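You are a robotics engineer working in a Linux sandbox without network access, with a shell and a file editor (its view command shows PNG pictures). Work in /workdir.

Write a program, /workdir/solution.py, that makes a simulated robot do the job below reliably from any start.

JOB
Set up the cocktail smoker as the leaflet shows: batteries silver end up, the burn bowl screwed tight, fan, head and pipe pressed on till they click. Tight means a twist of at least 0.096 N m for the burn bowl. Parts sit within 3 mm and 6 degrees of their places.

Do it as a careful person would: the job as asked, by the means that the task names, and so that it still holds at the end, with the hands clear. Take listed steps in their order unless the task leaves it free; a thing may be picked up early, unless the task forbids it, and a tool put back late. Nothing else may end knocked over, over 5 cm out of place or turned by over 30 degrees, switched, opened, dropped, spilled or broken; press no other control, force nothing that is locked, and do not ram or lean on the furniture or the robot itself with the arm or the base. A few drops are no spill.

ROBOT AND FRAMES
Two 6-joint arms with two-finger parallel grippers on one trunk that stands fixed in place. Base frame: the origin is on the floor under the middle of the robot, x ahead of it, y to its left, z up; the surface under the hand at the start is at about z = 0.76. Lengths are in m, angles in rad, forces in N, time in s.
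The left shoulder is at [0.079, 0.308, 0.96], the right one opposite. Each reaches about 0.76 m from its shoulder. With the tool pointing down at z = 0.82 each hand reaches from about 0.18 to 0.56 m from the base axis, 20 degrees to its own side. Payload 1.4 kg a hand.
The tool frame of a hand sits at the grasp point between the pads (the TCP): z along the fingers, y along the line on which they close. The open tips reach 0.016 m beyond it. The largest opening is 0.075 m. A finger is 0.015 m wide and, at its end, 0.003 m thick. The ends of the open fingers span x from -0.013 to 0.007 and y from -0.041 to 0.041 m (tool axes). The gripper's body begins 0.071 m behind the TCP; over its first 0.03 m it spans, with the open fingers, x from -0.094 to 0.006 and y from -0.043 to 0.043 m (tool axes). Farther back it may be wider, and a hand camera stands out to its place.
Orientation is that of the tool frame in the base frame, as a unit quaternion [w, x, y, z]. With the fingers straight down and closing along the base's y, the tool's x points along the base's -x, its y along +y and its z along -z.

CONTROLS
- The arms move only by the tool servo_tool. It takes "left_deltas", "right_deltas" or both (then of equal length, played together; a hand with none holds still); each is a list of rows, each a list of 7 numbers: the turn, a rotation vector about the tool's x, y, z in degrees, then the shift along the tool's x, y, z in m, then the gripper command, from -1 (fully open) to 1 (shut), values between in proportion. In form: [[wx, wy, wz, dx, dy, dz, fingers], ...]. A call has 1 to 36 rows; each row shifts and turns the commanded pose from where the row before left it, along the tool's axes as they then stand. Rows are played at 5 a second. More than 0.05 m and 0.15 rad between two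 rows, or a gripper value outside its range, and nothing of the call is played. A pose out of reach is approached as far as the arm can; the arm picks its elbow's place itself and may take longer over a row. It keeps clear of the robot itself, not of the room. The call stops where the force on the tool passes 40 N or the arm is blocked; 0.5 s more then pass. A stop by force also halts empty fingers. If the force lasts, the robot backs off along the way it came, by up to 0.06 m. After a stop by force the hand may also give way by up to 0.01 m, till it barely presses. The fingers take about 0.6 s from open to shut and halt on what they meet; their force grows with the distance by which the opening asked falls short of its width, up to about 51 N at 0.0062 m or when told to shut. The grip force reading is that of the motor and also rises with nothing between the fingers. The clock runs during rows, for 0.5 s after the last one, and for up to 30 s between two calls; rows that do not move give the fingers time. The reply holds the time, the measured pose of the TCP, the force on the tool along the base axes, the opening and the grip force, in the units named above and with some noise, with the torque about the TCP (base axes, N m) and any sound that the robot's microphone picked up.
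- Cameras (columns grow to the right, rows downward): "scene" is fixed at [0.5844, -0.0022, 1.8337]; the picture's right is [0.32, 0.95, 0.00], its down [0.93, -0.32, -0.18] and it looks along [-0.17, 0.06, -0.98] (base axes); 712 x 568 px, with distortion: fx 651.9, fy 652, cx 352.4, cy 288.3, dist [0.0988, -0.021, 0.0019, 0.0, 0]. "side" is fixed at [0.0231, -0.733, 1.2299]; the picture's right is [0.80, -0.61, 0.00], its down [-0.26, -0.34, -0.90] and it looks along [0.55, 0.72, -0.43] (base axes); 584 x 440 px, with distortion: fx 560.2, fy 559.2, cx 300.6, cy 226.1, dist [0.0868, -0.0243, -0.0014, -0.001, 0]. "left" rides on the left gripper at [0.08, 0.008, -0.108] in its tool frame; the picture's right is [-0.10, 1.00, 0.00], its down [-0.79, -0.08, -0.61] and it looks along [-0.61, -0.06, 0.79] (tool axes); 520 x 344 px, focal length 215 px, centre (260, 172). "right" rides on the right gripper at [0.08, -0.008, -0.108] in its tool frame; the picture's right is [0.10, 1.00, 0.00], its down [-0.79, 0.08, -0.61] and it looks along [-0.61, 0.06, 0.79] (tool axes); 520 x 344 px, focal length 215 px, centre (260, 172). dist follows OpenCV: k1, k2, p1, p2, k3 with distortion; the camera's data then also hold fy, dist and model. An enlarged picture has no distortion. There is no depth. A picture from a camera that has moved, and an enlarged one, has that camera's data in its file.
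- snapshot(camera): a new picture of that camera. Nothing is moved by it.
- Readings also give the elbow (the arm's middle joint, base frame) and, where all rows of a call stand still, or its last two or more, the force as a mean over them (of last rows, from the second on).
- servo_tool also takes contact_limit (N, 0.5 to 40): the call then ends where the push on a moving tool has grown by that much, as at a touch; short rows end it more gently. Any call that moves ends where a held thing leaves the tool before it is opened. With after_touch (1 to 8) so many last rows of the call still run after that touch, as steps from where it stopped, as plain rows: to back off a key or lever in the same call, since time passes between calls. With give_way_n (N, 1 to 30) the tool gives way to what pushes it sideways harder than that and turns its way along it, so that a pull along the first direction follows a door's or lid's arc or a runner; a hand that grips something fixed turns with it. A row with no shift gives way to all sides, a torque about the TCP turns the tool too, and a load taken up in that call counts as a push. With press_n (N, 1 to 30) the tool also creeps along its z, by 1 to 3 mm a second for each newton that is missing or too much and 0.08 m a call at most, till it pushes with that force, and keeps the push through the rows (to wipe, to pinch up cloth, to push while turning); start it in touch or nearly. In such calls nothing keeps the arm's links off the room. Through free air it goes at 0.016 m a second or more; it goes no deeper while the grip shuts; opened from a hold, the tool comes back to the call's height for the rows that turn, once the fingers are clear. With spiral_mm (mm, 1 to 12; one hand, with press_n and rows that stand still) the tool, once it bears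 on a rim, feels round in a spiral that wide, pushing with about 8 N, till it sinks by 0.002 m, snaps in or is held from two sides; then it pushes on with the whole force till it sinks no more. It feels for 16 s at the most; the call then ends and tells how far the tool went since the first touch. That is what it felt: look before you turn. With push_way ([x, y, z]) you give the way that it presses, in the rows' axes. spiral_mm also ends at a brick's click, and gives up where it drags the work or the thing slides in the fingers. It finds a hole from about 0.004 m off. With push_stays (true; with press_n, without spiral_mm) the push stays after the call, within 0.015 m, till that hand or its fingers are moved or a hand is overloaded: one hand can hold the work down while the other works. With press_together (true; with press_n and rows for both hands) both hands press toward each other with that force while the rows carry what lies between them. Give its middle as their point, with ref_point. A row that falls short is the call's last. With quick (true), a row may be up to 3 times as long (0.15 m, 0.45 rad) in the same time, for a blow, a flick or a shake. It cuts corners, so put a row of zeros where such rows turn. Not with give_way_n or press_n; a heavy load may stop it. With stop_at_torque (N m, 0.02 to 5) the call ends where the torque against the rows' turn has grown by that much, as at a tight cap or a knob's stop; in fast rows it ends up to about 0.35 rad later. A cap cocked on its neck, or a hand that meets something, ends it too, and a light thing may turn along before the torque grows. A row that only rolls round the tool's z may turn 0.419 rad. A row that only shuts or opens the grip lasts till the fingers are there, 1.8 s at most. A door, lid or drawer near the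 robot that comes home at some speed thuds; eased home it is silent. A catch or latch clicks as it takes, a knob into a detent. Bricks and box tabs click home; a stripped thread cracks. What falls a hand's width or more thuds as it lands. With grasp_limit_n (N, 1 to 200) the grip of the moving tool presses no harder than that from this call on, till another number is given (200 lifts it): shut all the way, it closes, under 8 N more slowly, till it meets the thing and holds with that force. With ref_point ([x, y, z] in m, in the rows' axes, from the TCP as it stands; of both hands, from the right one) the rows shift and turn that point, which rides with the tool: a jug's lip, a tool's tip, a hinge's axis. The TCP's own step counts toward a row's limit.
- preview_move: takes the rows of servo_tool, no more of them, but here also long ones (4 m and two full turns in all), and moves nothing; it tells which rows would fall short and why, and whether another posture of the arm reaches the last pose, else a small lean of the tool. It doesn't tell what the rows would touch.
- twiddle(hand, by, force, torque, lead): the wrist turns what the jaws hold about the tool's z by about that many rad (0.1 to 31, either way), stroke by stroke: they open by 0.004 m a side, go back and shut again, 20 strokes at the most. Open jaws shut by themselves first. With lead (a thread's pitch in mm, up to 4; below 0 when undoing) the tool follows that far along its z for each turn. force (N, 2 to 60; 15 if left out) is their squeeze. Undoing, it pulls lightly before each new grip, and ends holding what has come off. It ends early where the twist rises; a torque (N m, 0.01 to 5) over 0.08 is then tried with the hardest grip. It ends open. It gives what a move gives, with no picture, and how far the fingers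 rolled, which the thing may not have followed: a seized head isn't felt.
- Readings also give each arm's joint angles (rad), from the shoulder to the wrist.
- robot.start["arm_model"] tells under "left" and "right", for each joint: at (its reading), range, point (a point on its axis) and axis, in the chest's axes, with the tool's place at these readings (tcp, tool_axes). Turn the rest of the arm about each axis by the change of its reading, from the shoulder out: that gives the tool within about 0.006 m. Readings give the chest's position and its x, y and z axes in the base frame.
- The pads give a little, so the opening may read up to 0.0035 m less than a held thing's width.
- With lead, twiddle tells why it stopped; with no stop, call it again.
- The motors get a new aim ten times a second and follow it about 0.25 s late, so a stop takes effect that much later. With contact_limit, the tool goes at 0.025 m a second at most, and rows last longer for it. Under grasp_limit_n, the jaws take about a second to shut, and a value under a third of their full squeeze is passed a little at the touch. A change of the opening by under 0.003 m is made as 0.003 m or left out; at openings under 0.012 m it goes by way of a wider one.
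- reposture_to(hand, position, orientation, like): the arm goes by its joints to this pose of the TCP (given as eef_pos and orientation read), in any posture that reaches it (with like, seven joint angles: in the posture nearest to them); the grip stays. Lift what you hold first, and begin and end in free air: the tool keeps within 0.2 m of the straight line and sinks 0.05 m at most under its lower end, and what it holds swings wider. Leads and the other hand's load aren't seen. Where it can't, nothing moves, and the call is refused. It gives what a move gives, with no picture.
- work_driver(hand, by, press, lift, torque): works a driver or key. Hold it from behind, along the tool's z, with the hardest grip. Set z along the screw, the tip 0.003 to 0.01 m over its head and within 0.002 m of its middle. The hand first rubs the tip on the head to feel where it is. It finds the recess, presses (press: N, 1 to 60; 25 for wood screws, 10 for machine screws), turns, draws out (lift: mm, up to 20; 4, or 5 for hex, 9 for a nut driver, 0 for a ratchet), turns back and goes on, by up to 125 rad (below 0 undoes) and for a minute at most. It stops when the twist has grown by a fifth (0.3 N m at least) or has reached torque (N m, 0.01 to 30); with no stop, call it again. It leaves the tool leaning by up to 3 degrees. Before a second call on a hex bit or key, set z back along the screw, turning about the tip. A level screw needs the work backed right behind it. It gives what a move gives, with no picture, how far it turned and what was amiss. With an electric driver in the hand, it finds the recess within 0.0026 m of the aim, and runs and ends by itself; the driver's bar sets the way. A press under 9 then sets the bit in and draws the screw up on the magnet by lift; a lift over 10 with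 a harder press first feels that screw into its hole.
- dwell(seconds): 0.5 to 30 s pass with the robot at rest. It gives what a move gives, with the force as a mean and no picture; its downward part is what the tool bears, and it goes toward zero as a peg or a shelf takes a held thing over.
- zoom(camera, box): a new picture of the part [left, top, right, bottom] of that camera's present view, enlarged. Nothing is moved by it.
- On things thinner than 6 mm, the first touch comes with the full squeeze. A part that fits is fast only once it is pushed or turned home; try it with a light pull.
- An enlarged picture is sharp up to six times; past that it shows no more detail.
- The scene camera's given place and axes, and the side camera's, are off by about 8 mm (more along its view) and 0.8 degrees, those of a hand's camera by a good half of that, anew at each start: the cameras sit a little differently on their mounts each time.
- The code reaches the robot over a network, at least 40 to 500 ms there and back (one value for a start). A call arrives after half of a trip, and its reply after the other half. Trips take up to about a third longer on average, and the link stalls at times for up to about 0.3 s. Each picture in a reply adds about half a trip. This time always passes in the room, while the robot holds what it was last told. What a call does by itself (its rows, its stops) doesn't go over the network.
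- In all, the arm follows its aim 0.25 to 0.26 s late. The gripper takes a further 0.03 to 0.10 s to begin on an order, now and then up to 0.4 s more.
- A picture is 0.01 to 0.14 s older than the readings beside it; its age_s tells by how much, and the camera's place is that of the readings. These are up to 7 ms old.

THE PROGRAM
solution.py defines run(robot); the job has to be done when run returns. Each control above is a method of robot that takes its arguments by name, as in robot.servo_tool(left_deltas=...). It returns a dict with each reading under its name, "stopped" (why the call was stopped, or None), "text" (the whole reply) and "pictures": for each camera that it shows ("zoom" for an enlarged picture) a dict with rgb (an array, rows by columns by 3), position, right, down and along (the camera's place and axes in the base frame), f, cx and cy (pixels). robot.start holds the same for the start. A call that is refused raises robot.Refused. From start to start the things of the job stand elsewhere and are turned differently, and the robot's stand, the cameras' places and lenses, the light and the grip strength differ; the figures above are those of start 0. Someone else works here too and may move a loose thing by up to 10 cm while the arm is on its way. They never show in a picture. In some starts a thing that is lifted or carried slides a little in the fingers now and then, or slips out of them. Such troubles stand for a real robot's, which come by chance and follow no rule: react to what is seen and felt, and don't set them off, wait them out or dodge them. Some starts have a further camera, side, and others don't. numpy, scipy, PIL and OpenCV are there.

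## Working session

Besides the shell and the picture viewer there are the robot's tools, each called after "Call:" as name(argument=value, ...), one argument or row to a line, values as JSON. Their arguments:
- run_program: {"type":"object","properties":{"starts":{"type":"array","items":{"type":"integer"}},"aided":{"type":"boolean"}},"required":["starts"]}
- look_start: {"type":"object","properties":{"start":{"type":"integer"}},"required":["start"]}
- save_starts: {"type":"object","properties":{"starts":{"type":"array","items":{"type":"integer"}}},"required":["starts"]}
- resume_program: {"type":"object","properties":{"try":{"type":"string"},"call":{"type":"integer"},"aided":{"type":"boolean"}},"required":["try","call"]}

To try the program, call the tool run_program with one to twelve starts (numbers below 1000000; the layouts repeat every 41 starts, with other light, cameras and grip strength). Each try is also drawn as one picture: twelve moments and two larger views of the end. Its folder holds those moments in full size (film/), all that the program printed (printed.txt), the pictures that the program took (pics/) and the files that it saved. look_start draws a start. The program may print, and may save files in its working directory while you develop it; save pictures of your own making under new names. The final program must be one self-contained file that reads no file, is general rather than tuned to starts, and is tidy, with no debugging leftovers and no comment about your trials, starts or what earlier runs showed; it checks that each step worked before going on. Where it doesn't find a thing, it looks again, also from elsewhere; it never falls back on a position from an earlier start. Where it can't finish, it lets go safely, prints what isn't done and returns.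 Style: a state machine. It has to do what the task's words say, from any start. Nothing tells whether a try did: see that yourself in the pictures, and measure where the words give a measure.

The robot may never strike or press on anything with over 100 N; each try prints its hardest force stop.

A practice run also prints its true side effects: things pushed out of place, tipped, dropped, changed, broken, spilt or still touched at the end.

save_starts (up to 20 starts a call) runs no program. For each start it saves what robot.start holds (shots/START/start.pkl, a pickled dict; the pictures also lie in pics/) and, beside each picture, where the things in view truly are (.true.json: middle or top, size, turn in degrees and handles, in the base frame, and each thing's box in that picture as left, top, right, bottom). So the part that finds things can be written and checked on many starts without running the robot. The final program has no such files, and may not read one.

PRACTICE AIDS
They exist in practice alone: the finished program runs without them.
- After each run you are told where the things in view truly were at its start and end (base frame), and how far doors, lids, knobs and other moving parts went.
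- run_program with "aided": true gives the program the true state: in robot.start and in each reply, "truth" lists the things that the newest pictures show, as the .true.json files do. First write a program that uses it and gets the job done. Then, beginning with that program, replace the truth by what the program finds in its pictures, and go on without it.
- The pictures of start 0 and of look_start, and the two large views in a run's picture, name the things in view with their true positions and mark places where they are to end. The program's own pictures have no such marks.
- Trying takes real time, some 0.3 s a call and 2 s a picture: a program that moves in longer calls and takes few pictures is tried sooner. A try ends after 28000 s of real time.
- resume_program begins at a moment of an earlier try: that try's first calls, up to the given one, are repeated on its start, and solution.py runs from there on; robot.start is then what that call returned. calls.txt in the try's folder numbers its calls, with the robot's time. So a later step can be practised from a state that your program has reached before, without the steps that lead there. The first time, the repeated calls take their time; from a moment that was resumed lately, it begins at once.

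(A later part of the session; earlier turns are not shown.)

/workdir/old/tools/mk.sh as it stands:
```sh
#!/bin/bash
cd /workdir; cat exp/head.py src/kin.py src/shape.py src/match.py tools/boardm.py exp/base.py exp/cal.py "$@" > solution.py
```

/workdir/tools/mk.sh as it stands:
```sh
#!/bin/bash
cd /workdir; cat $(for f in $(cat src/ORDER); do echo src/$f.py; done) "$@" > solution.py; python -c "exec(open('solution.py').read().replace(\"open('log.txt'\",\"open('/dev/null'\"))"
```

```bash
cd /workdir && tools/mk.sh && wc solution.py && sed -n 1,620p solution.py
```

```text
  2242  13544 107688 solution.py
"""Sets up the cocktail smoker in the order of its leaflet.

Things are found by fitting edge models to the pictures. The board serves as the target on which both
arms and their cameras are calibrated, and every part is lined up by two cameras before it goes in.
"""
import re
from collections import Counter, namedtuple
from contextlib import suppress
from copy import copy
from dataclasses import dataclass
from enum import Enum, auto
from functools import cached_property, lru_cache
from itertools import combinations, permutations, product, takewhile

import cv2
import numpy as np
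from scipy import ndimage
from scipy.optimize import least_squares
from scipy.spatial import ConvexHull
from scipy.spatial.transform import Rotation

MM = 0.001
TABLE = 0.76
UP = np.array([0.0, 0.0, 1.0])
SIDE = {"left": 1.0, "right": -1.0}


# ---------------------------------------------------------------- poses

def unit(v):
    v = np.asarray(v, float)
    return v / np.maximum(np.linalg.norm(v, axis=-1, keepdims=True), 1e-12)


def dots(a, b):
    return (a * b).sum(-1)


def rot(v):
    return Rotation.from_rotvec(v).as_matrix()


def rotvec(R):
    return Rotation.from_matrix(R).as_rotvec()


def rx(a):
    c, s = np.cos(a), np.sin(a)
    return np.array([[1, 0, 0], [0, c, -s], [0, s, c]])


def ry(a):
    c, s = np.cos(a), np.sin(a)
    return np.array([[c, 0, s], [0, 1, 0], [-s, 0, c]])


def rz(a):
    c, s = np.cos(a), np.sin(a)
    return np.array([[c, -s, 0], [s, c, 0], [0, 0, 1]])


def pose(R=np.eye(3), p=(0, 0, 0)):
    T = np.eye(4)
    T[:3, :3], T[:3, 3] = R, p
    return T


def shift(x, y, z):
    """Pose from a shift in millimetres."""
    return pose(p=np.array([x, y, z]) * MM)


def inv(T):
    return pose(T[:3, :3].T, -T[:3, :3].T @ T[:3, 3])


def apply(T, p):
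    return np.asarray(p) @ T[:3, :3].T + T[:3, 3]


def moved(T, by):
    T = T.copy()
    T[..., :3, 3] += by
    return T


def turned(T, R, about):
    return pose(R, about - R @ about) @ T


def between(A, B, part):
    turn = rotvec(B[:3, :3] @ A[:3, :3].T)
    return pose(rot(turn * part) @ A[:3, :3], A[:3, 3] + (B[:3, 3] - A[:3, 3]) * part)


def gap(A, B):
    """Distance and angle between two poses."""
    return np.linalg.norm(A[:3, 3] - B[:3, 3]), np.linalg.norm(rotvec(A[:3, :3].T @ B[:3, :3]))


def yaw_of(T):
    return np.arctan2(T[1, 0] - T[0, 1], T[0, 0] + T[1, 1])


def twist(x):
    """Pose from a turn (first three) and a shift (last three)."""
    return pose(rot(x[:3]), x[3:])


def untwist(T):
    return np.r_[rotvec(T[:3, :3]), T[:3, 3]]


def adjoint(T):
    """Takes a twist in the axes of T to the axes in which T is given."""
    R = T[:3, :3]
    return np.block([[R, np.zeros((3, 3))], [np.cross(T[:3, 3], R.T).T, R]])


def spread(turn, slide):
    """Covariance of a twist from deviations in degrees and millimetres."""
    return np.diag(np.r_[np.radians(np.broadcast_to(turn, 3)), np.broadcast_to(slide, 3) * MM] ** 2)


# ---------------------------------------------------------------- kinematics

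FLIP = np.diag([-1.0, 1.0, -1.0])
UPPER, FORE, FORE_BEND = 0.264, np.hypot(0.245, 0.06), np.arctan2(0.06, 0.245)
WRIST, HAND = 0.074, np.array([0.044, 0.0, 0.1663])
Q_MIN = np.array([-2.583, -1.536, FORE_BEND, -1.536, 0.035, -2.059])
Q_MAX = np.array([1.48, 2.059, 3.054, 1.536, 3.107, 2.059])    # the first joint stops well short of the robot's mast


def shoulder(hand):
    return np.array([0.06, 0.3 * SIDE[hand], 0.96])


def bearing(hand, point):
    d = point - shoulder(hand)
    return np.arctan2(d[1], d[0])


def chain(hand, q):
    """Tool pose, and the point and axis of each joint, at joint angles q."""
    s = SIDE[hand]
    R1 = rz(-s * q[0])
    p2 = shoulder(hand) + R1 @ [0.02, 0, 0]
    R2 = R1 @ ry(q[1])
    p3 = p2 + R2 @ [0, 0, UPPER]
    R3 = R2 @ ry(q[2] - np.pi / 2)
    p4 = p3 + R3 @ [0.245, 0, 0.06]
    R4 = R3 @ ry(q[3] - np.pi / 2)
    p5 = p4 + R4 @ [0, 0, -WRIST]
    R5 = R4 @ rx(s * (q[4] - np.pi / 2))
    R = R5 @ rz(s * q[5]) @ FLIP
    points = np.array([shoulder(hand), p2, p3, p4, p5, p5])
    axes = np.array([-s * UP, R1[:, 1], R1[:, 1], R1[:, 1], s * R4[:, 0], s * R5[:, 2]])
    return pose(R, p5 + R @ HAND), points, axes


def fk(hand, q):
    return chain(hand, q)[0]


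def jacobian(hand, q):
    T, points, axes = chain(hand, q)
    return np.vstack([np.cross(axes, T[:3, 3] - points).T, axes.T])


def ik(hand, T):
    """Elbow-up joint angles for a tool pose, or for an array of them; out of reach the elbow is left straight."""
    s, R = SIDE[hand], T[..., :3, :3]
    x, y, z = (T[..., :3, 3] - R @ HAND - shoulder(hand)).T
    swing, M = np.arctan2(y, x), (R @ FLIP).T
    ahead, aside = np.cos(swing) * M[:, 0] + np.sin(swing) * M[:, 1], np.cos(swing) * M[:, 1] - np.sin(swing) * M[:, 0]
    pitch, roll = np.arctan2(ahead[2], M[2, 2]), np.arctan2(aside[0], aside[1])
    lean = -np.arcsin(np.clip(aside[2], -1, 1))
    r, z = np.hypot(x, y) - 0.02 + WRIST * np.sin(pitch), z + WRIST * np.cos(pitch)
    bend = np.arccos(np.clip((r * r + z * z - UPPER ** 2 - FORE ** 2) / (2 * UPPER * FORE), -1, 1))
    q2 = np.arctan2(r, z) - np.arctan2(FORE * np.sin(bend), UPPER + FORE * np.cos(bend))
    q3 = bend + FORE_BEND
    return np.array([-s * swing, q2, q3, pitch + np.pi - q2 - q3, np.pi / 2 + s * lean, s * roll]).T


def tool_axes(heading, tilt):
    """Fingers down, leaning forward by tilt in the direction heading, closing level across it."""
    return rz(heading) @ ry(-tilt) @ FLIP


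# ---------------------------------------------------------------- edge models, built in millimetres

PLAIN, WARM, BLUE, GREY = (0, 0, 0), (1, 0, -1), (-1, 0, 1), (-1, -0.3, 0.3)
GOLD, LIGHT, SHADE = (0.4, 0.6, -1), (1, 0.5, -0.5), (-1, -0.8, -0.6)


def circle(r, count):
    """Points and outward normals round a circle."""
    a = (np.arange(count) + 0.5) / count * 2 * np.pi
    out = np.c_[np.cos(a), np.sin(a), 0 * a]
    return r * out, out


def oblong(a, b, corner, count):
    """Points and outward normals round a rectangle of half sides a, b; count per side and per corner."""
    points, normals = [], []
    for k, (u, v, n) in enumerate([(a, b, count[1]), (b, a, count[0])] * 2):
        along = ((np.arange(n) + 0.5) / n * 2 - 1) * (v - corner)
        arc = circle(1, 4 * count[2])[1][:count[2]]
        at = np.vstack([np.c_[np.full(n, u), along, np.zeros(n)], [u - corner, v - corner, 0] + corner * arc])
        points.append(at @ rz(k * np.pi / 2).T)
        normals.append(np.vstack([np.tile([1.0, 0, 0], (n, 1)), arc]) @ rz(k * np.pi / 2).T)
    return np.vstack(points), np.vstack(normals)


def corners(*values):
    return np.array(list(product(*values)), float)


def hull(points):
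    """Face planes, in metres, of the convex solid round points in millimetres."""
    return np.unique(np.round(ConvexHull(np.asarray(points) * MM).equations, 6), axis=0)


class Shape:
    """The edges that a camera can see of a thing, and the convex solids that make up its bulk.

    An edge's tint is the mix of log red, green and blue that is higher on its inner side than on its outer.
    """

    def __init__(self):
        self.edges, self.opaque, self.bulk, self.members = [], [], [], [self]

    def crease(self, points, outer, inner, mode, tint=PLAIN, fillet=0.0):
        """Edge between two faces. It counts where "any" face shows, "both" do, or one alone ("outline")."""
        outer, inner = (np.broadcast_to(unit(face), points.shape) for face in (outer, inner))
        tangent, middle = unit(np.cross(outer, inner)), outer + inner
        core = points - fillet * middle / (1 + dots(outer, inner))[:, None]

        def seen(eye):
            ray = unit(eye - points)
            a, b = dots(outer, ray), dots(inner, ray)
            normal, outline = unit(np.cross(tangent, ray)), a * b < 0
            normal *= np.sign(dots(normal, np.where(outline[:, None], middle, outer - inner)))[:, None]
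            shows = {"any": np.maximum(a, b) > 0.03, "both": np.minimum(a, b) > 0.05, "outline": outline}[mode]
            return core + fillet * np.where(outline[:, None], normal, unit(middle)), normal, shows

        self.edges.append((seen, tint))

    def rim(self, loop, at, slopes, mode, tint=PLAIN, fillet=0.0):
        """Level edge along a loop; slopes are its faces' normals, in degrees above the outward level."""
        points, out = loop
        self.crease(points + at, *(np.cos(s) * out + np.sin(s) * UP for s in np.radians(slopes)), mode, tint, fillet)

    def uprights(self, x, a, b, heights, tint, fillet=0.0):
        for sx, sy in product((1, -1), repeat=2):
            self.crease(corners([x + sx * a], [sy * b], heights), [sx, 0, 0], [0, sy, 0], "outline", tint, fillet)

    def wire(self, points, tangent, outward, tint=PLAIN):
        """Edge that is always part of the outline."""
        def seen(eye):
            normal = unit(np.cross(tangent, eye - points))
            return points, normal * np.sign(normal @ outward)[:, None], np.ones(len(points), bool)

        self.edges.append((seen, tint))

    def lathe(self, x, r, z, tint=PLAIN, slope=0.0):
        """Outline of a turned surface about the upright at x, with radii r at heights z."""
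        r, z, slope = (np.tile(v, 2) for v in np.broadcast_arrays(r, z, slope))
        side = np.repeat([1, -1], len(z) // 2)

        def seen(eye):
            c = (r - np.tan(slope) * (eye[2] - z)) / max(np.hypot(eye[0] - x, eye[1]), 1e-9)
            a = np.arctan2(eye[1], eye[0] - x) + side * np.arccos(np.clip(c, -1, 1))
            normal = np.c_[np.cos(a) * np.cos(slope), np.sin(a) * np.cos(slope), np.sin(slope)]
            return np.c_[x + r * np.cos(a), r * np.sin(a), z], normal, np.abs(c) < 0.97

        self.edges.append((seen, tint))

    def tube(self, line, r, count, tint):
        """Round tube along a polyline in the plane of x and z."""
        for a, b in zip(line, line[1:]):
            ring = circle(r, 8)[0] @ [[0, 1, 0], np.cross(unit(b - a), [0, 1, 0]), UP]
            self.solid(np.vstack([a + ring, b + ring]))
        length = np.r_[0, np.cumsum(np.linalg.norm(np.diff(line, axis=0), axis=1))]
        centre = np.array([np.interp(np.linspace(1, length[-1] - 1, count), length, v) for v in line.T]).T
        centre, tangent = np.tile(centre, (2, 1)), np.tile(unit(np.gradient(centre, axis=0)), (2, 1))
        side = np.repeat([1, -1], count)[:, None]

        def seen(eye):
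            ray = eye - centre
            across = ray - tangent * dots(ray, tangent)[:, None]
            c = np.minimum(r / np.linalg.norm(across, axis=1), 1)[:, None]
            normal = unit(across) * c + unit(np.cross(tangent, across)) * side * np.sqrt(1 - c * c)
            return centre + r * normal, normal, np.abs(dots(unit(ray), tangent)) < 0.93

        self.edges.append((seen, tint))

    def ball(self, centre, r, count):
        def seen(eye):
            w = unit(eye - centre)
            u = unit(np.cross(w, [0.3, 0.5, 0.1]))
            c = r / np.linalg.norm(eye - centre)
            normal = circle(1, count)[0] @ [u, np.cross(w, u), w] * np.sqrt(1 - c * c) + c * w
            return centre + r * normal, normal, np.ones(count, bool)

        self.edges.append((seen, PLAIN))
        self.solid(centre + r * np.vstack([circle(np.cos(a), 12)[0] + np.sin(a) * UP for a in np.linspace(-1.4, 1.4, 7)]))

    def solid(self, points, clear=False):
        """Convex bulk round the points; it hides what lies behind it unless it is clear."""
        self.bulk.append(np.asarray(points, float))
        if not clear:
            self.opaque.append(hull(points))

    def prism(self, points, at, z0, z1, clear=False):
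        self.solid(np.vstack([points + [*at, z0], points + [*at, z1]]), clear)

    def plate(self, a, b, corner, height, fillet, count):
        """Wooden plate with round corners."""
        loop = oblong(a, b, corner, count)
        self.rim(loop, (0, 0, height), (0, 90), "outline", WARM, fillet)
        self.rim(loop, (0, 0, 0), (0, -90), "outline", WARM, fillet)
        self.prism(oblong(a - 1, b - 1, corner, (2, 2, 2))[0], (0, 0), 2, height - 1.5)

    def boss(self, x, r, z0, z1, tint, count=28):
        """Upright cylinder that stands on a face."""
        self.lathe(x, r, np.linspace(z0 + 1, z1 - 1, 10), tint)
        self.rim(circle(r, count), (x, 0, z1), (0, 90), "outline", tint)
        self.rim(circle(r, count), (x, 0, z1), (0, 90), "both")
        self.rim(circle(r, count), (x, 0, z0), (0, 90), "both", tint)
        self.prism(circle(r, 16)[0], (x, 0), z0, z1)

    def socket(self, x, r, z0, z1):
        """Wooden sleeve that stands on a plate."""
        self.lathe(x, r, np.arange(z0 + 2, z1, 2.5))
        self.rim(circle(r, 24), (x, 0, z1), (0, 90), "any")
        self.rim(circle(r - 3, 20), (x, 0, z1), (180, 90), "any")
        self.rim(circle(r, 24), (x, 0, z0), (0, 90), "both")
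        self.prism(circle(r, 12)[0], (x, 0), z0, z1)

    @staticmethod
    def joined(members):
        """One shape made of several, each given with its pose."""
        whole = Shape()
        for shape, T in members:
            at = pose(T[:3, :3], T[:3, 3] / MM)

            def carry(seen, at=at):
                def carried(eye):
                    points, normals, shows = seen(apply(inv(at), eye))
                    return apply(at, points), normals @ at[:3, :3].T, shows
                return carried

            whole.edges += [(carry(seen), tint) for seen, tint in shape.edges]
            whole.opaque += [planes @ inv(T) for planes in shape.opaque]
            whole.bulk += [apply(at, points) for points in shape.bulk]
            whole.members.append(shape)
        return whole

    @cached_property
    def points(self):
        """Corners of the bulk in metres."""
        return np.vstack(self.bulk) * MM

    @cached_property
    def box(self):
        return np.array([self.points.min(0), self.points.max(0)])

    @cached_property
    def middle(self):
        return self.box.mean(0)

    @cached_property
    def hulls(self):
        return [hull(points) for points in self.bulk]

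    def distance(self, points, most):
        """How near the points come to the bulk, up to most."""
        points = points[np.maximum(self.box[0] - points, points - self.box[1]).max(1) < most]
        if len(points):
            most = min(most, *((points @ planes[:, :3].T + planes[:, 3]).max(1).min() for planes in self.hulls))
        return most

    def hides(self, eye, points, margin):
        """Which of the points lie behind a solid, other than one that houses the eye."""
        hidden = np.zeros(len(points), bool)
        for planes in self.opaque:
            start = planes[:, :3] @ eye + planes[:, 3] - margin
            if start.max() < 0.015:
                continue
            rate = (points - eye) @ planes[:, :3].T
            t = -start / np.where(np.abs(rate) < 1e-12, 1e-12, rate)
            hidden |= np.where(rate < 0, t, 0).max(1) < np.where(rate >= 0, t, 1).min(1).clip(None, 1)
        return hidden

    def outline(self, eye):
        """Edge points in metres, their normals across the line of sight, whether each shows, and their tints."""
        parts = [seen(eye / MM) for seen, _ in self.edges]
        points, normals, shows = (np.concatenate(x) for x in zip(*parts))
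        shows[shows] = ~self.hides(eye, points[shows] * MM, -0.4 * MM)
        tints = np.repeat([tint for _, tint in self.edges], [len(part[0]) for part in parts], axis=0)
        return points * MM, normals, shows, tints


# ---------------------------------------------------------------- the things; origins lie in the middle of the foot

UNIT_X, UNIT_TOP, RING_X, DECK, MOTOR_X, MOTOR_TOP = 82, 73.7, -62, 18.6, 94, 80.5
CELL_X, CELL_Y, SOCKET_X, STUD_X, LID = 62.6, 10.2, -24.5, 18, 29.3
RACK_TOP, LEG_X, BAR_Z, SHORT_LEG, BEND, TUBE = 14, 60.2, 75.5, 29.6, 18.2, 4.8


def board_shape():
    s = Shape()
    s.plate(135, 72, 18, DECK, 3, (30, 16, 4))
    s.rim(oblong(38.1, 27.2, 2.5, (18, 13, 0)), (UNIT_X, 0, DECK), (0, 90), "both", GREY)
    s.uprights(UNIT_X, 38.1, 27.2, np.linspace(DECK + 3, UNIT_TOP - 3, 16), GREY, 2)
    s.prism(corners((-37.6, 37.6), (-26.8, 26.8), [0]), (UNIT_X, 0), 0, UNIT_TOP - 0.4)
    for r, out, count in ((51.1, 0, 60), (25.5, 180, 40)):
        s.rim(circle(r, count), (RING_X, 0, DECK), (out, 90), "both", GREY)
        s.rim(circle(r, count), (RING_X, 0, 25.1), (out, 90), "outline", GREY, 3.5)
    return s


def works_shape():
    """What shows of the motor unit's top until the head is on."""
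    s = Shape()
    s.rim(oblong(38.1, 27.2, 2.5, (18, 13, 0)), (UNIT_X, 0, UNIT_TOP), (0, 90), "outline", GREY, 2)
    s.rim(oblong(31.8, 20.2, 1, (18, 13, 0)), (UNIT_X, 0, 79.5), (20, 90), "outline", GREY)
    for xs, ys in (((-33, 33), (19.5, 22)), ((-33, 33), (-22, -19.5)), ((30.5, 33), (-22, 22)), ((-33, -30.5), (-22, 22))):
        s.prism(corners(xs, ys, [0]), (UNIT_X, 0), 70, 78.8)
    s.rim(circle(9.1, 28), (MOTOR_X, 0, MOTOR_TOP), (0, 90), "any")
    s.lathe(MOTOR_X, 2.47, np.linspace(82, 89, 5))
    s.prism(circle(2.5, 8)[0], (MOTOR_X, 0), 70, 90.5)
    for y in (CELL_Y, -CELL_Y):
        s.rim(circle(9.6, 20), (CELL_X, y, 76.4), (0, 90), "any", (1, 1, 1))
    return s


def rack_shape():
    s = Shape()
    s.plate(79.3, 25.6, 8, RACK_TOP, 1.7, (24, 8, 2))
    s.socket(-52, 11.8, RACK_TOP, 27.6)
    s.socket(0, 11.8, RACK_TOP, 27.6)
    return s


def stand_shape():
    """The pipe's holder, in the pipe's axes."""
    s = Shape()
    s.plate(86, 28, 8, RACK_TOP, 1.7, (24, 8, 2))
    s.socket(60.3, 9.8, RACK_TOP, 34)
    s.socket(-60.3, 9.8, RACK_TOP, 62)
    return s


def battery_shape():
    s = Shape()
    s.lathe(0, 7.1, np.linspace(2, 32, 18), BLUE)
    s.lathe(0, 7.1, np.linspace(34.5, 47, 8))
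    s.rim(circle(7.1, 24), (0, 0, 33.4), (-5, 5), "both", WARM)
    s.rim(circle(7.1, 24), (0, 0, 48.2), (0, 90), "any", fillet=0.1)
    s.rim(circle(7.1, 24), (0, 0, 0), (0, -90), "outline", BLUE, 0.3)
    s.rim(circle(2.4, 10), (0, 0, 50.1), (0, 90), "outline", fillet=0.3)
    s.prism(circle(7.1, 16)[0], (0, 0), 0, 48.2)
    return s


def pellet_shape():
    s = Shape()
    s.lathe(0, 7.55, np.linspace(2, 28, 16))
    s.rim(circle(7.55, 28), (0, 0, 29.7), (0, 90), "outline", fillet=1.3)
    s.rim(circle(7.55, 28), (0, 0, 0), (0, -90), "outline", fillet=1.3)
    s.prism(circle(7.2, 16)[0], (0, 0), 0.5, 29.5)
    return s


def fan_shape():
    s = Shape()
    s.rim(circle(16, 44), (0, 0, 0), (0, -90), "outline", WARM, 0.3)
    s.rim(circle(16, 44), (0, 0, 2), (0, 90), "outline", WARM, 0.3)
    s.rim(circle(5, 22), (0, 0, 13.8), (0, 90), "outline", LIGHT, 0.5)
    s.prism(circle(16, 20)[0], (0, 0), 0, 2)
    s.prism(circle(4.7, 10)[0], (0, 0), 0, 13.5)
    turns = np.array([rz(k * np.pi / 5) for k in range(10)])

    def all_round(points):
        return np.vstack([np.broadcast_to(points, (4, 3)) @ R.T for R in turns])

    for side in (1, -1):
        top, end = corners(np.linspace(7.5, 15, 4), [0.69 * side], [12.8]), corners([16.1], [0.69 * side], (3.5, 6, 9, 11.5))
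        s.crease(all_round(top), all_round([0, side, 0]), UP, "any", LIGHT)
        s.crease(all_round(end), all_round([1, 0, 0]), all_round([0, side, 0]), "outline")
    for R in turns:
        s.prism(corners((0, 16.1), (-0.69, 0.69), [0]) @ R.T, (0, 0), 0, 12.8)
    return s


def head_shape():
    s = Shape()
    s.rim(oblong(38, 27, 1, (20, 14, 0)), (0, 0, 0), (0, -90), "outline", GREY)
    s.uprights(0, 38, 27, np.linspace(2, 23, 8), GREY)
    s.rim(oblong(36.9, 26.1, 3, (20, 14, 0)), (0, 0, LID), (0, 90), "outline", GREY, 3.3)
    s.solid(np.vstack([corners((-38, 38), (-27, 27), (0, 24)), corners((-34, 34), (-23, 23), [LID - 0.3])]))
    s.boss(SOCKET_X, 9, LID, 44.8, WARM)
    s.lathe(STUD_X, 4.8, np.linspace(LID + 1, 35.5, 4), GOLD)
    s.rim(circle(4.05, 16), (STUD_X, 0, 38.1), (30, 90), "outline", GOLD)
    s.rim(circle(4.8, 16), (STUD_X, 0, LID), (0, 90), "both", GOLD)
    s.prism(circle(4.2, 12)[0], (STUD_X, 0), LID, 38.1)
    return s


def bowl_shape():
    s = Shape()
    s.lathe(0, 13.45, np.linspace(13, 25, 12), GOLD)
    s.lathe(0, np.linspace(10.1, 11.2, 6), np.linspace(1, 10.5, 6), GOLD)
    s.rim(circle(13.45, 36), (0, 0, 26.1), (0, 90), "outline", GOLD)
    s.rim(circle(13.45, 18), (0, 0, 26.1), (0, 90), "both")
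    s.rim(circle(13.45, 36), (0, 0, 11.8), (0, -90), "outline")
    s.rim(circle(10.05, 28), (0, 0, 0), (0, -90), "outline", GOLD)
    s.rim(circle(11.1, 32), (0, 0, 26.1), (135, 90), "any")
    s.prism(circle(13.45, 18)[0], (0, 0), 11.8, 26.1)
    s.prism(circle(10, 14)[0], (0, 0), 0, 11.8)
    return s


def pipe_shape():
    s = Shape()
    a = np.linspace(0, np.pi / 2, 7)
    bend = [LEG_X, 0, BAR_Z] + BEND * np.c_[np.cos(a) - 1, 0 * a, np.sin(a) - 1]
    s.tube(np.vstack([[LEG_X, 0, 0], bend, bend[::-1] * [-1, 1, 1], [-LEG_X, 0, SHORT_LEG]]), TUBE, 80, WARM)
    for x, z in ((LEG_X, 0), (-LEG_X, SHORT_LEG)):
        s.rim(circle(TUBE, 20), (x, 0, z), (0, -90), "outline", WARM, 1.0)
    return s


def glass_shape():
    s = Shape()
    s.rim(circle(29.1, 48), (0, 0, 64), (0, 90), "any", SHADE)
    s.rim(circle(27, 48), (0, 0, 64), (180, 90), "any", SHADE)
    s.lathe(0, np.linspace(25.6, 28.9, 16), np.linspace(3, 61, 16), slope=-0.058)
    s.rim(circle(25.4, 30), (0, 0, 0), (-4, -90), "outline")
    s.solid(np.vstack([circle(25.4, 16)[0], circle(29.1, 16)[0] + 64 * UP]), clear=True)
    return s


def ice_shape():
    s = Shape()
    s.ball(20 * UP, 20, 48)
    return s


def mould_shape():
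    s = Shape()
    s.rim(circle(22, 40), (0, 0, 9.8), (0, 90), "outline", BLUE)
    s.rim(circle(22, 40), (0, 0, 9.8), (0, 90), "both")
    s.rim(circle(22, 40), (0, 0, 0), (0, -90), "outline", BLUE)
    s.lathe(0, 22, np.linspace(1, 9, 4), BLUE)
    s.prism(circle(22, 20)[0], (0, 0), 0, 9.8)
    return s


def dome_shape():
    s = Shape()
    a = np.linspace(0.08, 1.25, 12)
    r, z = 54.8 * np.cos(a), 65.5 + 47 * np.sin(a)
    s.lathe(0, 54.8, np.linspace(3, 65, 14))
    s.lathe(0, r, z, slope=np.arctan2(54.8 * np.sin(a), 47 * np.cos(a)))
    s.rim(circle(54.8, 40), (0, 0, 0), (0, -90), "outline")
    s.boss(0, 12, 110, 130, WARM)
    s.rim(circle(7.2, 20), (0, 0, 130), (135, 90), "any")
    s.solid(np.vstack([circle(55, 16)[0]] + [circle(u, 16)[0] + v * UP for u, v in zip(r[::3], z[::3])]), clear=True)
    return s


def leaflet_shape():
    """Only its bulk, in the board's axes: it stands behind the board like a tent."""
    s = Shape()
    s.solid(np.vstack([corners((-222, 224), (92, 250), [0]), corners((-222, 224), (155, 190), [295])]))
    return s


def fixtures_shape():
    """Bulk of the robot's base plate and of what stands to the right of the table, in the base frame."""
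    s = Shape()
    for block in (((-200, 190), (-480, 480), (0, 855)), ((-500, 350), (-900, -470), (0, 930)),
                  ((350, 1200), (-900, -540), (0, 930)), ((580, 1200), (-900, -480), (0, 1060))):
        s.solid(corners(*block), clear=True)
    return s


def finger_shape(width):
    """The outlines of both fingers as the hand's own camera sees them, in tool axes."""
    s = Shape()
    outer = np.array([[6, 1.61, 14.8], [6.45, 6.22, -12.75], [6.9, 8.6, -19.6], [7.45, 17.9, -42.6]])
    inner = np.array([[-8.1, 0, 14.8], [-17.5, 0, 4.7], [-29, 0, -12.6], [-59.2, 2.8, -42.6]])
    for side in (1, -1):
        for line, out in ((outer, side), (inner, -side)):
            line = (line + [0, width / 2, 0]) * [1, side, 1]
            for a, b in zip(line, line[1:]):
                s.wire(np.linspace(a, b, 10)[1:-1], b - a, [0, out, 0])
        s.wire(corners([4.5], side * (width / 2 + np.array([0.4, 0.8, 1.2])), [15.8]), [0, 1, 0], [0.5, 0, 1])
        s.solid(corners((-25, 7), side * (width / 2 + np.array([0, 10])), (-25, 16)), clear=True)
    return s


def hand_blocks(width):
    """Corners of the blocks that make up a gripper opened to width: fingers, body, motor, camera and its stalk."""
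    sections = [corners((back, 6.5), (0, thick), [z]) for z, back, thick in
                ((16, -6, 2), (5, -17, 3.5), (-13, -29, 6.3), (-43, -59, 18), (-66, -90, 30))]
    blocks = [(np.stack([a, b], 1).reshape(8, 3) + [0, width / 2, 0]) * [1, side, 1]
              for side in (1, -1) for a, b in zip(sections, sections[1:])]
    return blocks + [corners((-94, 8), (-48, 48), (-66, -104)), corners((-90, -8), (-38, 38), (-104, -205)),
                     corners((76, 106), (-24, 24), (-102, -136)), corners((-10, 80), (-12, 12), (-112, -132))]


@lru_cache(None)
def hand_shape(width):
    s = Shape()
    for block in hand_blocks(width):
        s.solid(block)
```

```bash
cd /workdir && python tools/sum.py 043_start92 043_start93 043_start94 043_start95 043_start96 043_start97 043_start98 043_start99 043_start100 043_start101 2>&1 | cut -c1-330
```

```text
# 043_start92
  'first battery' t0 FIND@0 calibrate FIND@64 a@93 (right 5.4 (15 35) (34 35))  0.86 0.87 g c align x3 0.80/2(-0.1 0.9 38.6) i p r check 0.73/2(0.4 0.5 -0.3)
  'second battery' t216 a@148 (right 5.6 (15 35) (34 35))  0.81 0.86 g c align unsettled x3 0.81/2(0.8 0.4 49.9) i 0.84/2(1.7 -0.5 33.0) align x3 0.81/2(-0.4 -0.5 40.2) i p r check 0.73/2(-0.3 0.4 -0.3)
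  'fan' t332 a@235 (right 4.3 (28 30) (34 30))  0.87 0.81 g c align x3 0.68/2(0.5 0.0 16.3) i p !['heard: snap'] r check 0.84/2(-0.1 -0.2 -1.1)
  'head' t423 a@295 (right 5.1 (-6 35) (34 35))  0.86 0.87 0.84 g c align x3 0.68/2(-0.2 0.4 14.0) i p r check 0.70/2(0.4 -0.1 1.3) POKE@351 !['heard: snap'] check 0.73/2(0.2 -0.2 -0.8)
  'bowl' t535 a@371 (right 3.3 (-10 35) (34 35))  0.87 0.84 g c align x2 0.76/2(0.5 -0.1 15.9) i thread 0.74/2(0.2 0.7 3.3) sssssssss T s T T T r check 0.78/2(-0.1 0.1 -0.1)
  'pellet' t815 a@488 (right 4.7 (-5 35) (34 35))  0.91 0.87 g c align x2 0.86/2(0.7 0.2 19.4) i p r check 0.89/2(0.1 -0.2 0.2)
  'glass' t884 a@533 (left 1.8 (0 15) (-16 15))  0.85 0.86 g c align x3 0.73/2(0.6 0.1 13.1) i r check 0.75/2(-0.1 0.0 -0.1)
  'ice' t956 a@582 (left 2.2 (20 15) (-17 15))  0.91 0.92 g c align x2 0.67/2(-0.0 1.0 8.5) i r check 0.67/2(-0.5 1.0 -39.1)
  'dome' t1023 a@625 (left 2.9 (0 30) (-16 30))  0.82 0.82 g c LOST@635 FIND@636 a@647 (left 2.5 (-0 25) (-16 25))  0.81 0.79 g c align x3 0.65/2(0.0 -0.8 13.9) i r check 0.68/2(0.1 -2.2 0.9)
  'pipe' t1140 a@700 (right 12.1 (0 70) (4 40)) (relay ([19.   -3.21 79.33]) (-50 67)) 0.58 0.68 0.84 g hand_over 0.80 0.84 c align x3 0.71/2(-0.3 0.0 24.7) i p !['heard: snap'] r check 0.77/2(-0.3 1.3 0.3)
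   t1275 FINISH@771 B:
# 043_start93
  'first battery' t0 FIND@0 calibrate FIND@64 a@83 (right 4.3 (5 25) (35 25))  0.84 0.85 g c align x3 0.83/2(0.4 -0.0 39.7) i p r check 0.78/2(-0.1 -0.0 -0.3)
  'second battery' t206 a@137 (right 4.8 (5 25) (15 25))  0.88 0.88 g c align x2 0.85/2(-0.0 0.6 40.7) i p r check 0.79/2(0.4 -0.4 -0.6)
  'fan' t268 a@182 (right 3.3 (42 20) (55 20))  0.92 0.86 g c align x3 0.71/2(0.4 0.8 16.4) i p !['heard: snap'] r check 0.83/2(-0.4 0.2 -0.9)
  'head' t361 a@241 (right 4.1 (22 25) (15 25))  0.89 0.88 0.92 g c align x3 0.73/2(0.3 0.3 13.2) i p !['heard: snap'] r check 0.77/2(0.2 0.0 -1.1)
  'bowl' t453 a@301 (right 2.0 (-10 20) (25 20))  0.88 0.81 g c align x3 0.67/2(0.2 -0.3 14.0) i thread 0.80/2(0.1 0.0 2.9) sssssssss T T T r check 0.71/2(-0.3 -0.3 -0.5)
  'pellet' t702 a@413 (right 3.7 (5 25) (25 25))  0.91 0.94 g c align x3 0.86/2(-0.2 0.1 20.7) i p r check 0.85/2(-0.8 0.3 -0.1)
  'glass' t776 a@466 (left 2.7 (-0 25) (-25 25))  0.90 0.88 g c align unsettled x4 0.71/2(-0.3 -0.7 14.5) i r check 0.75/2(0.1 -0.8 -0.3)
  'ice' t868 a@529 (left 3.1 (-10 25) (-24 25))  0.90 0.98 g c align x3 0.85/2(0.7 1.3 9.0) i r check 0.71/2(0.4 0.7 -38.9)
  'dome' t945 a@582 (left 3.3 (0 35) (-24 35))  0.87 0.79 g c align MOVED[0.5 -2.9 0.0|4.9 0.3 -1.1] x3 0.70/2(-0.5 -0.7 12.7) i r check 0.71/2(-0.7 -0.5 -0.3)
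  'pipe' t1019 a@633 (right 21.8 (9 42) (-4 50)) (relay ([19.   -3.83 78.71]) (-106 49)) 0.82 0.84 0.82 g hand_over 0.89 0.88 c align x3 0.76/2(0.3 0.3 25.3) i p !['heard: snap'] r check 0.78/2(-0.0 0.9 -0.0)
   t1161 FINISH@706 B:
# 043_start94
  'first battery' t0 FIND@0 calibrate FIND@64 a@93 (right 5.8 (18 40) (44 40))  0.76 0.75 g c align x2 0.80/2(0.6 -0.3 39.1) i p r check 0.72/2(0.5 0.2 -0.2)
  'second battery' t228 a@138 (right 5.6 (8 35) (34 35))  0.81 0.82 g c align x3 0.78/2(0.6 0.1 39.4) i p r check 0.65/2(-0.0 -0.2 -0.4)
  'fan' t301 a@193 (left 4.5 (-47 30) (-16 30))  0.84 0.79 g c align x2 0.60/2(0.1 -0.1 18.4) i p !['heard: snap'] r check 0.62/2(-0.2 1.6 -1.5)
  'head' t371 a@239 (right 5.4 (25 40) (35 40))  0.83 0.83 0.79 g c align x8 0.58/2(0.6 -0.4 13.1) i 0.65/2(0.2 0.1 4.5) p r check 0.68/2(0.1 -0.0 2.2) POKE@329 !['heard: snap'] check 0.73/2(0.2 -0.1 -1.4)
  'bowl' t525 a@350 (right 3.3 (10 35) (34 35))  0.87 0.84 g c align x3 0.61/2(0.2 0.0 16.9) i thread 0.65/2(0.3 0.6 3.0) ssssssssss T T T r check 0.63/2(0.1 -0.0 0.3)
  'pellet' t767 a@459 (right 4.6 (8 35) (34 35))  0.88 0.85 g c align x5 0.69/2(-0.2 -0.4 20.6) i p r check 0.77/2(0.5 -0.1 -0.5)
  'glass' t859 a@526 (left 1.8 (0 15) (-16 15))  0.89 0.87 g c align MOVED[0.4 -0.2 -0.2|2.8 0.3 5.8] unsettled x4 0.74/2(0.5 -0.4 12.4) i r check 0.75/2(-0.4 -0.1 -0.1)
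  'ice' t945 a@588 (left 2.2 (10 15) (-16 15))  0.89 0.93 g c align x3 0.70/2(0.7 -0.5 8.4) i r check 0.63/2(0.7 -0.6 -38.8)
  'dome' t1010 a@636 (left 2.5 (0 25) (-16 25))  0.80 0.74 g c align x4 0.68/2(0.4 0.9 13.8) i r check 0.64/2(0.4 -0.3 0.8)
  'pipe' t1096 a@695 (right 17.5 (30 56) (5 40)) (relay ([19.   -3.21 79.33]) (-108 49)) 0.73 0.75 0.75 g hand_over 0.90 0.87 c align x2 0.76/2(-0.3 0.0 23.0) i p !['heard: snap'] r check 0.72/2(-0.3 0.6 0.0)
   t1234 FINISH@763 B:
# 043_start95
  'first battery' t0 FIND@0 calibrate FIND@64 a@93 (right 4.7 (7 30) (38 30))  0.84 0.89 g c align x3 0.87/2(-0.0 -0.0 39.8) i p r check 0.83/2(-0.1 -0.1 -0.4)
  'second battery' t210 a@149 (right 5.2 (7 30) (18 30))  0.87 0.86 g c align x3 0.84/2(0.3 0.0 38.7) i p r check 0.76/2(0.8 -0.1 -0.2)
  'fan' t281 a@204 (right 3.9 (34 25) (18 25))  0.90 0.82 g c align x2 0.72/2(0.0 0.3 16.3) i p !['heard: snap'] r check 0.79/2(-0.1 -0.2 -1.2)
  'head' t337 a@249 (right 4.5 (21 30) (28 30))  0.82 0.83 0.76 g c align x3 0.63/2(-0.1 -0.1 14.6) i 0.61/2(0.2 0.3 4.1) p r check 0.70/2(0.3 -0.0 0.6) POKE@313 !['heard: snap'] check 0.72/2(0.3 0.2 -0.6)
  'bowl' t437 a@333 (right 2.9 (-10 30) (28 30))  0.93 0.85 g c align x3 0.75/2(-0.2 0.3 16.3) i thread 0.77/2(0.1 1.3 3.0) sssssssss T T T r check 0.71/2(0.4 0.1 -0.1)
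  'pellet' t677 a@443 (right 4.2 (7 30) (28 30))  0.92 0.95 g c align x3 0.84/2(0.3 -0.5 20.5) i p r check 0.82/2(-0.1 0.3 -0.2)
  'glass' t736 a@493 (left 2.2 (0 20) (-22 20))  0.88 0.87 g c align x3 0.67/2(-0.0 -0.1 13.6) i r check 0.72/2(0.1 -0.8 -0.4)
  'ice' t791 a@540 (left 2.6 (10 20) (-22 20))  0.94 0.93 g c align x3 0.75/2(-0.8 0.9 6.9) i r check 0.74/2(-0.6 0.2 -38.9)
  'dome' t853 a@592 (left 3.3 (-0 35) (-22 35))  0.90 0.82 g c align x3 0.74/2(-0.3 -0.6 12.2) i r check 0.73/2(-0.6 -1.0 -0.4)
  'pipe' t907 a@638 (right 15.5 (24 33) (-1 40)) (relay ([19.   -3.21 79.33]) (-29 48)) 0.85 0.81 0.87 g hand_over 0.78 0.79 c align MOVED[0.7 1.0 0.3|0.7 1.1 4.3] x2 0.79/2(0.2 -0.4 22.9) i p !['heard: snap'] r check 0.74/2(-0.2 0.2 -0.3)
   t1023 FINISH@703 B:
# 043_start96
  'first battery' t0 FIND@0 calibrate FIND@64 a@93 (right 5.3 (17 35) (40 35))  0.79 0.83 g c align x2 0.75/2(0.7 -0.1 40.3) i p r check 0.72/2(0.5 -0.1 -0.4)
  'second battery' t179 a@138 (right 5.2 (-3 30) (20 30))  0.86 0.86 g c align x3 0.86/2(-0.5 0.3 39.1) i p r check 0.77/2(0.4 -0.1 -0.5)
  'fan' t242 a@190 (right 4.3 (33 30) (20 30))  0.92 0.83 g c align x3 0.68/2(-0.1 -0.5 16.2) i p !['heard: snap'] r check 0.83/2(-0.1 -0.2 -1.3)
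  'head' t305 a@241 (right 4.9 (9 35) (30 35))  0.86 0.85 0.88 g c align x3 0.74/2(-0.3 -0.3 13.4) i p !['heard: snap'] r check 0.70/2(0.3 0.1 -0.1)
  'bowl' t373 a@296 (right 2.9 (-10 30) (30 30))  0.92 0.85 g c align x3 0.73/2(0.0 -0.3 16.3) i thread 0.82/2(0.1 0.9 3.1) sssssssss T T T r check 0.78/2(0.1 0.0 -0.2)
  'pellet' t588 a@401 (right 4.5 (-3 30) (30 30))  0.92 0.93 g c align x3 0.86/2(-0.4 -0.1 21.0) i p r check 0.90/2(0.3 0.5 0.1)
  'glass' t653 a@453 (left 2.7 (0 25) (-20 25))  0.88 0.89 g c align x3 0.71/2(0.1 0.0 12.8) i r check 0.69/2(0.2 -0.5 -0.4)
  'ice' t712 a@502 (left 3.1 (10 25) (-20 25))  0.89 0.91 g c align x2 0.86/2(0.3 0.2 7.1) i r check 0.72/2(-0.8 -1.4 -39.1)
  'dome' t756 a@541 (left 3.3 (0 35) (-20 35))  0.82 0.79 g c align x3 0.73/2(-0.2 0.8 14.4) i r check 0.74/2(-0.6 0.6 -0.4)
  'pipe' t811 a@589 (right 11.1 (-8 52) (0 50)) (relay ([19.   -3.83 78.71]) (-60 50)) 0.84 0.84 0.86 g hand_over 0.83 0.84 c align MOVED[-0.0 1.9 1.8|-2.3 -4.1 -0.5] x3 0.73/2(-0.0 -0.1 25.7) i p !['heard: snap'] r check 0.75/2(-1.7 1.2 0.7)
   t932 FINISH@665 B:
# 043_start97
  'first battery' t0 FIND@0 calibrate FIND@64 a@103 (right 4.1 (12 20) (35 20))  0.85 0.80 g c align x3 0.77/2(0.1 0.2 39.8) i p r check 0.81/2(0.3 -0.1 -0.3)
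  'second battery' t208 a@157 (right 4.8 (12 25) (15 25))  0.83 0.85 g c align x4 0.84/2(0.2 0.9 39.5) i p r check 0.82/2(0.3 -0.1 -0.5)
  'fan' t289 a@218 (right 3.0 (45 15) (15 15))  0.12 LOST@221 FIND@221 a@231 (right 3.0 (39 15) (15 15))  0.86 0.78 g c align x3 0.63/2(0.4 0.5 16.8) i p !['heard: snap'] r check 0.77/2(-0.2 0.0 -1.2)
  'head' t390 a@287 (right 3.9 (-6 20) (25 20))  0.84 0.83 0.84 g c align unsettled x5 0.68/2(-0.1 0.3 12.9) i 0.66/2(-0.1 -0.6 4.9) align x4 0.69/2(-0.0 0.3 13.5) i p r check 0.70/2(0.1 0.1 0.5) POKE@404 !['heard: snap'] check 0.75/2(0.0 0.0 -1.4)
  'bowl' t566 a@424 (right 2.0 (-30 20) (25 20))  0.88 0.83 g c align MOVED[-0.5 1.8 -0.7|-5.6 1.8 -12.1] x3 0.64/2(0.0 -0.6 16.1) i thread 0.65/2(0.7 1.4 2.2) sssssssss T T T r check 0.70/2(-1.6 1.4 -1.4)
  'pellet' t831 a@543 (right 3.3 (12 20) (25 20))  0.90 0.92 g c align x3 0.79/2(-0.8 0.4 22.5) i p r check 0.85/2(0.0 0.1 0.6)
  'glass' t906 a@597 (left 2.2 (0 20) (-25 20))  0.92 0.92 g c align x3 0.68/2(0.1 0.0 12.4) i r check 0.75/2(-0.1 -0.8 -0.3)
  'ice' t975 a@647 (left 2.6 (10 20) (-25 20))  0.90 0.90 g c align x3 0.90/2(0.5 0.8 6.3) i r check 0.68/2(-0.4 1.9 -39.2)
  'dome' t1040 a@696 (left 4.4 (0 45) (-25 45))  0.85 0.82 g c align MOVED[-0.1 3.0 -2.4|-5.6 -7.6 9.6] MOVED[-1.4 -0.6 -2.3|10.3 -9.9 7.3] unsettled MOVED[0.0 2.2 -1.1|6.4 -0.9 -9.5] x5 0.62/2(0.5 0.3 13.6) i r check 0.65/2(-1.9 2.7 1.1)
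  'pipe' t1121 a@756 (right 11.1 (-14 52) (-6 50)) (relay ([19.   -3.83 78.71]) (-60 50)) 0.82 0.87 0.90 g hand_over 0.84 0.83 c align x2 0.78/2(-0.0 0.2 26.2) i p !['heard: snap'] r check 0.80/2(-0.7 0.0 0.2)
   t1244 FINISH@821 B:
# 043_start98
  'first battery' t0 FIND@0 calibrate FIND@64 a@83 (right 4.3 (1 25) (33 25))  0.81 0.82 g c align x3 0.80/2(-0.3 0.2 40.4) i p r check 0.81/2(0.4 -0.3 -0.4)
  'second battery' t178 a@138 (right 4.8 (1 25) (13 25))  0.87 0.86 g c align MOVED[0.2 0.1 -0.2|0.6 1.1 4.5] x3 0.81/2(-0.0 0.4 39.8) i p r check 0.82/2(0.6 0.1 -0.6)
  'fan' t235 a@188 (right 3.3 (20 20) (53 20))  0.87 0.83 g c align x2 0.68/2(-0.3 0.1 17.4) i p !['heard: snap'] r check 0.68/2(-0.3 0.3 -1.1)
  'head' t297 a@236 (right 4.1 (28 25) (13 25))  0.86 0.86 0.88 g c align x3 0.69/2(-0.0 -0.4 12.1) i p !['heard: snap'] r check 0.75/2(0.3 -0.2 -1.2)
  'bowl' t367 a@291 (right 2.2 (-40 20) (23 20))  0.87 0.85 g c align x3 0.75/2(0.3 0.2 15.0) i thread 0.83/2(-0.1 0.6 3.1) sssssssss T T T r check 0.72/2(-0.3 0.6 -0.3)
  'pellet' t620 a@409 (right 3.3 (1 20) (23 20))  0.91 0.93 g c align MOVED[2.6 -2.0 -0.2|2.5 2.4 4.3] x3 0.71/2(0.2 0.5 21.5) i p r check 0.93/2(-0.5 0.4 0.6)
  'glass' t688 a@462 (left 2.9 (0 25) (-27 25))  0.92 0.90 g c align x3 0.71/2(-0.2 -0.0 12.3) i r check 0.74/2(-0.1 -0.6 -0.3)
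  'ice' t754 a@513 (left 3.5 (-0 30) (-26 30))  0.91 0.93 g c align x2 0.85/2(-0.4 -0.3 6.2) i r check 0.69/2(-0.3 -0.1 -38.9)
  'dome' t798 a@552 (left 3.5 (-0 35) (-26 35))  0.86 0.81 g c LOST@562 FIND@563 a@574 (left 3.5 (0 35) (-26 35))  0.89 0.80 g c align x3 0.68/2(-0.0 0.4 12.5) i r check 0.71/2(-0.8 -1.3 0.7)
  'pipe' t890 a@625 (right 14.0 (-25 61) (-6 50)) (relay ([19.   -3.83 78.71]) (-45 50)) 0.82 0.82 0.91 g hand_over 0.79 0.82 c align x2 0.81/2(-0.5 -0.4 22.1) i p !['heard: snap'] r check 0.78/2(-1.6 0.5 0.8)
   t1011 FINISH@691 B:
# 043_start99
  'first battery' t0 FIND@0 calibrate FIND@64 a@83 (right 4.7 (22 30) (39 30))  0.86 0.84 g c align x3 0.83/2(-0.1 -0.1 40.2) i p r check 0.73/2(-0.0 0.1 -0.3)
  'second battery' t189 a@138 (right 5.2 (22 30) (19 30))  0.76 0.82 g c align x3 0.82/2(-0.2 -0.2 39.6) i p r check 0.73/2(0.1 1.0 -0.3)
  'fan' t271 a@195 (right 3.8 (42 25) (18 25))  0.89 0.85 g c align x2 0.71/2(-0.0 0.4 17.4) i p !['heard: snap'] r check 0.80/2(-0.2 -0.2 -1.2)
  'head' t338 a@242 (right 4.5 (22 30) (18 30))  0.86 0.86 0.90 g c align x3 0.66/2(0.3 -0.5 11.2) i 0.65/2(0.1 0.0 4.2) p !['heard: snap'] r check 0.71/2(0.2 -0.2 -0.1)
  'bowl' t418 a@306 (right 2.9 (-10 30) (28 30))  0.88 0.83 g c align x3 0.69/2(-0.5 -0.5 17.1) i thread 0.74/2(-0.1 0.7 3.4) sssssssss T T T r check 0.81/2(-0.2 0.2 -0.3)
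  'pellet' t652 a@413 (right 4.2 (2 30) (29 30))  0.90 0.93 g c align x3 0.88/2(0.1 -0.1 20.8) i p r check 0.86/2(-0.7 0.2 0.0)
  'glass' t720 a@465 (left 2.7 (0 25) (-22 25))  0.17 LOST@467 FIND@467 a@478 (left 2.7 (-0 25) (-22 25))  0.88 0.88 g c align x4 0.64/2(-0.8 -0.3 13.1) i r check 0.65/2(-0.3 -0.2 -0.5)
  'ice' t809 a@533 (left 3.1 (-0 25) (-21 25))  0.92 0.93 g c align x2 0.78/2(0.9 0.0 6.9) i r check 0.72/2(0.9 -0.6 -39.0)
  'dome' t864 a@574 (left 3.3 (-0 35) (-21 35))  0.85 0.81 g c align x4 0.71/2(-0.5 0.3 12.6) i r check 0.70/2(-0.7 -1.0 -0.5)
  'pipe' t952 a@635 (right 11.6 (-23 42) (-1 60)) (relay ([19.   -4.33 78.  ]) (-60 60)) 0.85 0.83 0.85 g hand_over 0.74 0.88 c align MOVED[-0.3 -0.3 0.9|-1.0 -4.7 -3.2] x3 0.75/2(-0.1 -0.1 24.6) i p !['heard: snap'] r check 0.81/2(-0.6 -0.7 -0.3)
   t1082 FINISH@708 B:
# 043_start100
  'first battery' t0 FIND@0 calibrate FIND@64 a@93 (right 4.7 (-1 30) (42 30))  0.70 0.79 g c align x3 0.75/2(-0.1 0.4 39.5) i p r check 0.72/2(-0.2 -0.1 -0.3)
  'second battery' t262 a@150 (right 5.2 (-1 30) (22 30))  0.79 0.80 g c align x2 0.84/2(0.2 -0.5 40.3) i p r check 0.74/2(0.4 -0.2 -0.3)
  'fan' t329 a@193 (right 3.8 (26 25) (22 25))  0.85 0.77 g c align x3 0.65/2(0.1 -0.8 15.7) i p !['heard: snap'] r check 0.80/2(-0.1 -0.2 -1.2)
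  'head' t422 a@249 (right 4.5 (1 30) (32 30))  0.79 0.79 0.82 g c align x4 0.65/2(-0.1 0.4 11.7) i p !['heard: snap'] r check 0.74/2(0.0 0.2 -0.7)
  'bowl' t517 a@309 (right 2.8 (10 25) (32 25))  0.83 0.81 g c align x5 0.67/2(0.3 0.1 14.7) i thread 0.73/2(0.2 0.1 3.1) sssssssss T T T r check 0.64/2(-0.9 0.7 -0.8)
  'pellet' t788 a@422 (right 4.2 (-1 30) (32 30))  0.88 0.89 g c align x2 0.89/2(0.7 0.2 19.6) i p r check 0.80/2(-0.8 -0.4 0.2)
  'glass' t867 a@469 (left 1.9 (0 15) (-18 15))  0.87 0.86 g c align x2 0.62/2(-0.3 -0.4 12.7) i r check 0.65/2(0.1 -0.7 -0.2)
  'ice' t942 a@512 (left 2.6 (-10 20) (-18 20))  0.93 0.95 g c align x3 0.80/2(0.2 0.5 7.0) i r check 0.70/2(0.8 0.3 -39.1)
  'dome' t1012 a@559 (left 2.9 (0 30) (-18 30))  0.86 0.78 g c align x3 0.66/2(-0.6 0.5 12.6) i r check 0.71/2(-0.5 -1.2 -0.3)
  'pipe' t1086 a@606 (right 15.4 (20 33) (2 40)) (relay ([19.   -3.21 79.33]) (-29 48)) 0.72 0.76 0.82 g hand_over 0.66 0.70 c align MOVED[-1.8 -3.8 -0.4|8.7 -8.0 0.9] MOVED[18.2 0.5 1.6|-2.1 15.1 8.7] x2 0.43/2(-2.9 13.8 48.2) c align MOVED[3.0 -2.0 -0.5|-3.1 2.5 6.0] MOVED[35.3 -3.0 1.3|-7.1 40.6 20.1] x2 0.60/2(-8.8 39.5 55.4
   t1348 FINISH@722 B:
# 043_start101
  'first battery' t0 FIND@0 calibrate FIND@64 a@93 (right 3.8 (16 20) (33 20))  0.88 0.85 g c align x3 0.77/2(-0.3 0.2 40.3) i p r check 0.78/2(-0.2 -0.0 -0.3)
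  'second battery' t193 a@147 (right 4.8 (16 25) (13 25))  0.82 0.80 g c align x2 0.86/2(0.1 -0.2 38.7) i p r check 0.80/2(0.4 0.1 -0.5)
  'fan' t251 a@193 (right 2.8 (4 15) (53 15))  0.89 0.81 g c align x3 0.71/2(0.2 0.3 16.5) i p !['heard: snap'] r check 0.68/2(-0.5 0.3 -1.2)
  'head' t337 a@252 (right 3.6 (9 20) (13 20))  0.83 0.83 0.85 g c align x3 0.71/2(0.5 -0.7 13.2) i p !['heard: snap'] r check 0.76/2(0.3 0.4 -1.0)
  'bowl' t406 a@306 (right 1.7 (30 15) (23 15))  0.88 0.78 g c align x3 0.69/2(0.2 -0.0 15.3) i thread 0.75/2(0.2 1.1 2.6) sssssssss T T T r check 0.63/2(-0.1 -0.7 -1.0)
  'pellet' t648 a@419 (right 3.3 (-4 20) (23 20))  0.87 0.85 g c align x5 0.72/2(-0.2 0.4 20.9) i p r check 0.75/2(-0.1 0.0 -0.7)
  'glass' t748 a@492 (left 2.7 (-0 25) (-27 25))  0.91 0.92 g c align x3 0.71/2(-0.4 0.0 17.0) i r check 0.75/2(-0.2 -0.7 -0.3)
  'ice' t815 a@543 (left 3.1 (0 25) (-27 25))  0.90 0.91 g c align x3 0.91/2(-0.6 1.0 7.9) i r check 0.72/2(-1.0 1.3 -39.2)
  'dome' t884 a@595 (left 4.2 (0 45) (-27 45))  0.83 0.83 g c align unsettled x4 0.66/2(-0.2 -0.6 13.0) i r check 0.72/2(0.3 -1.2 0.1)
  'pipe' t965 a@655 (right 14.5 (-17 60) (-7 50)) (relay ([19.   -3.83 78.71]) (-53 77)) 0.82 0.79 0.88 g hand_over 0.77 0.78 c align x2 0.72/2(-0.1 0.2 23.3) i p !['heard: snap'] r check 0.76/2(-0.2 0.7 0.3)
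   t1082 FINISH@720 B:
```

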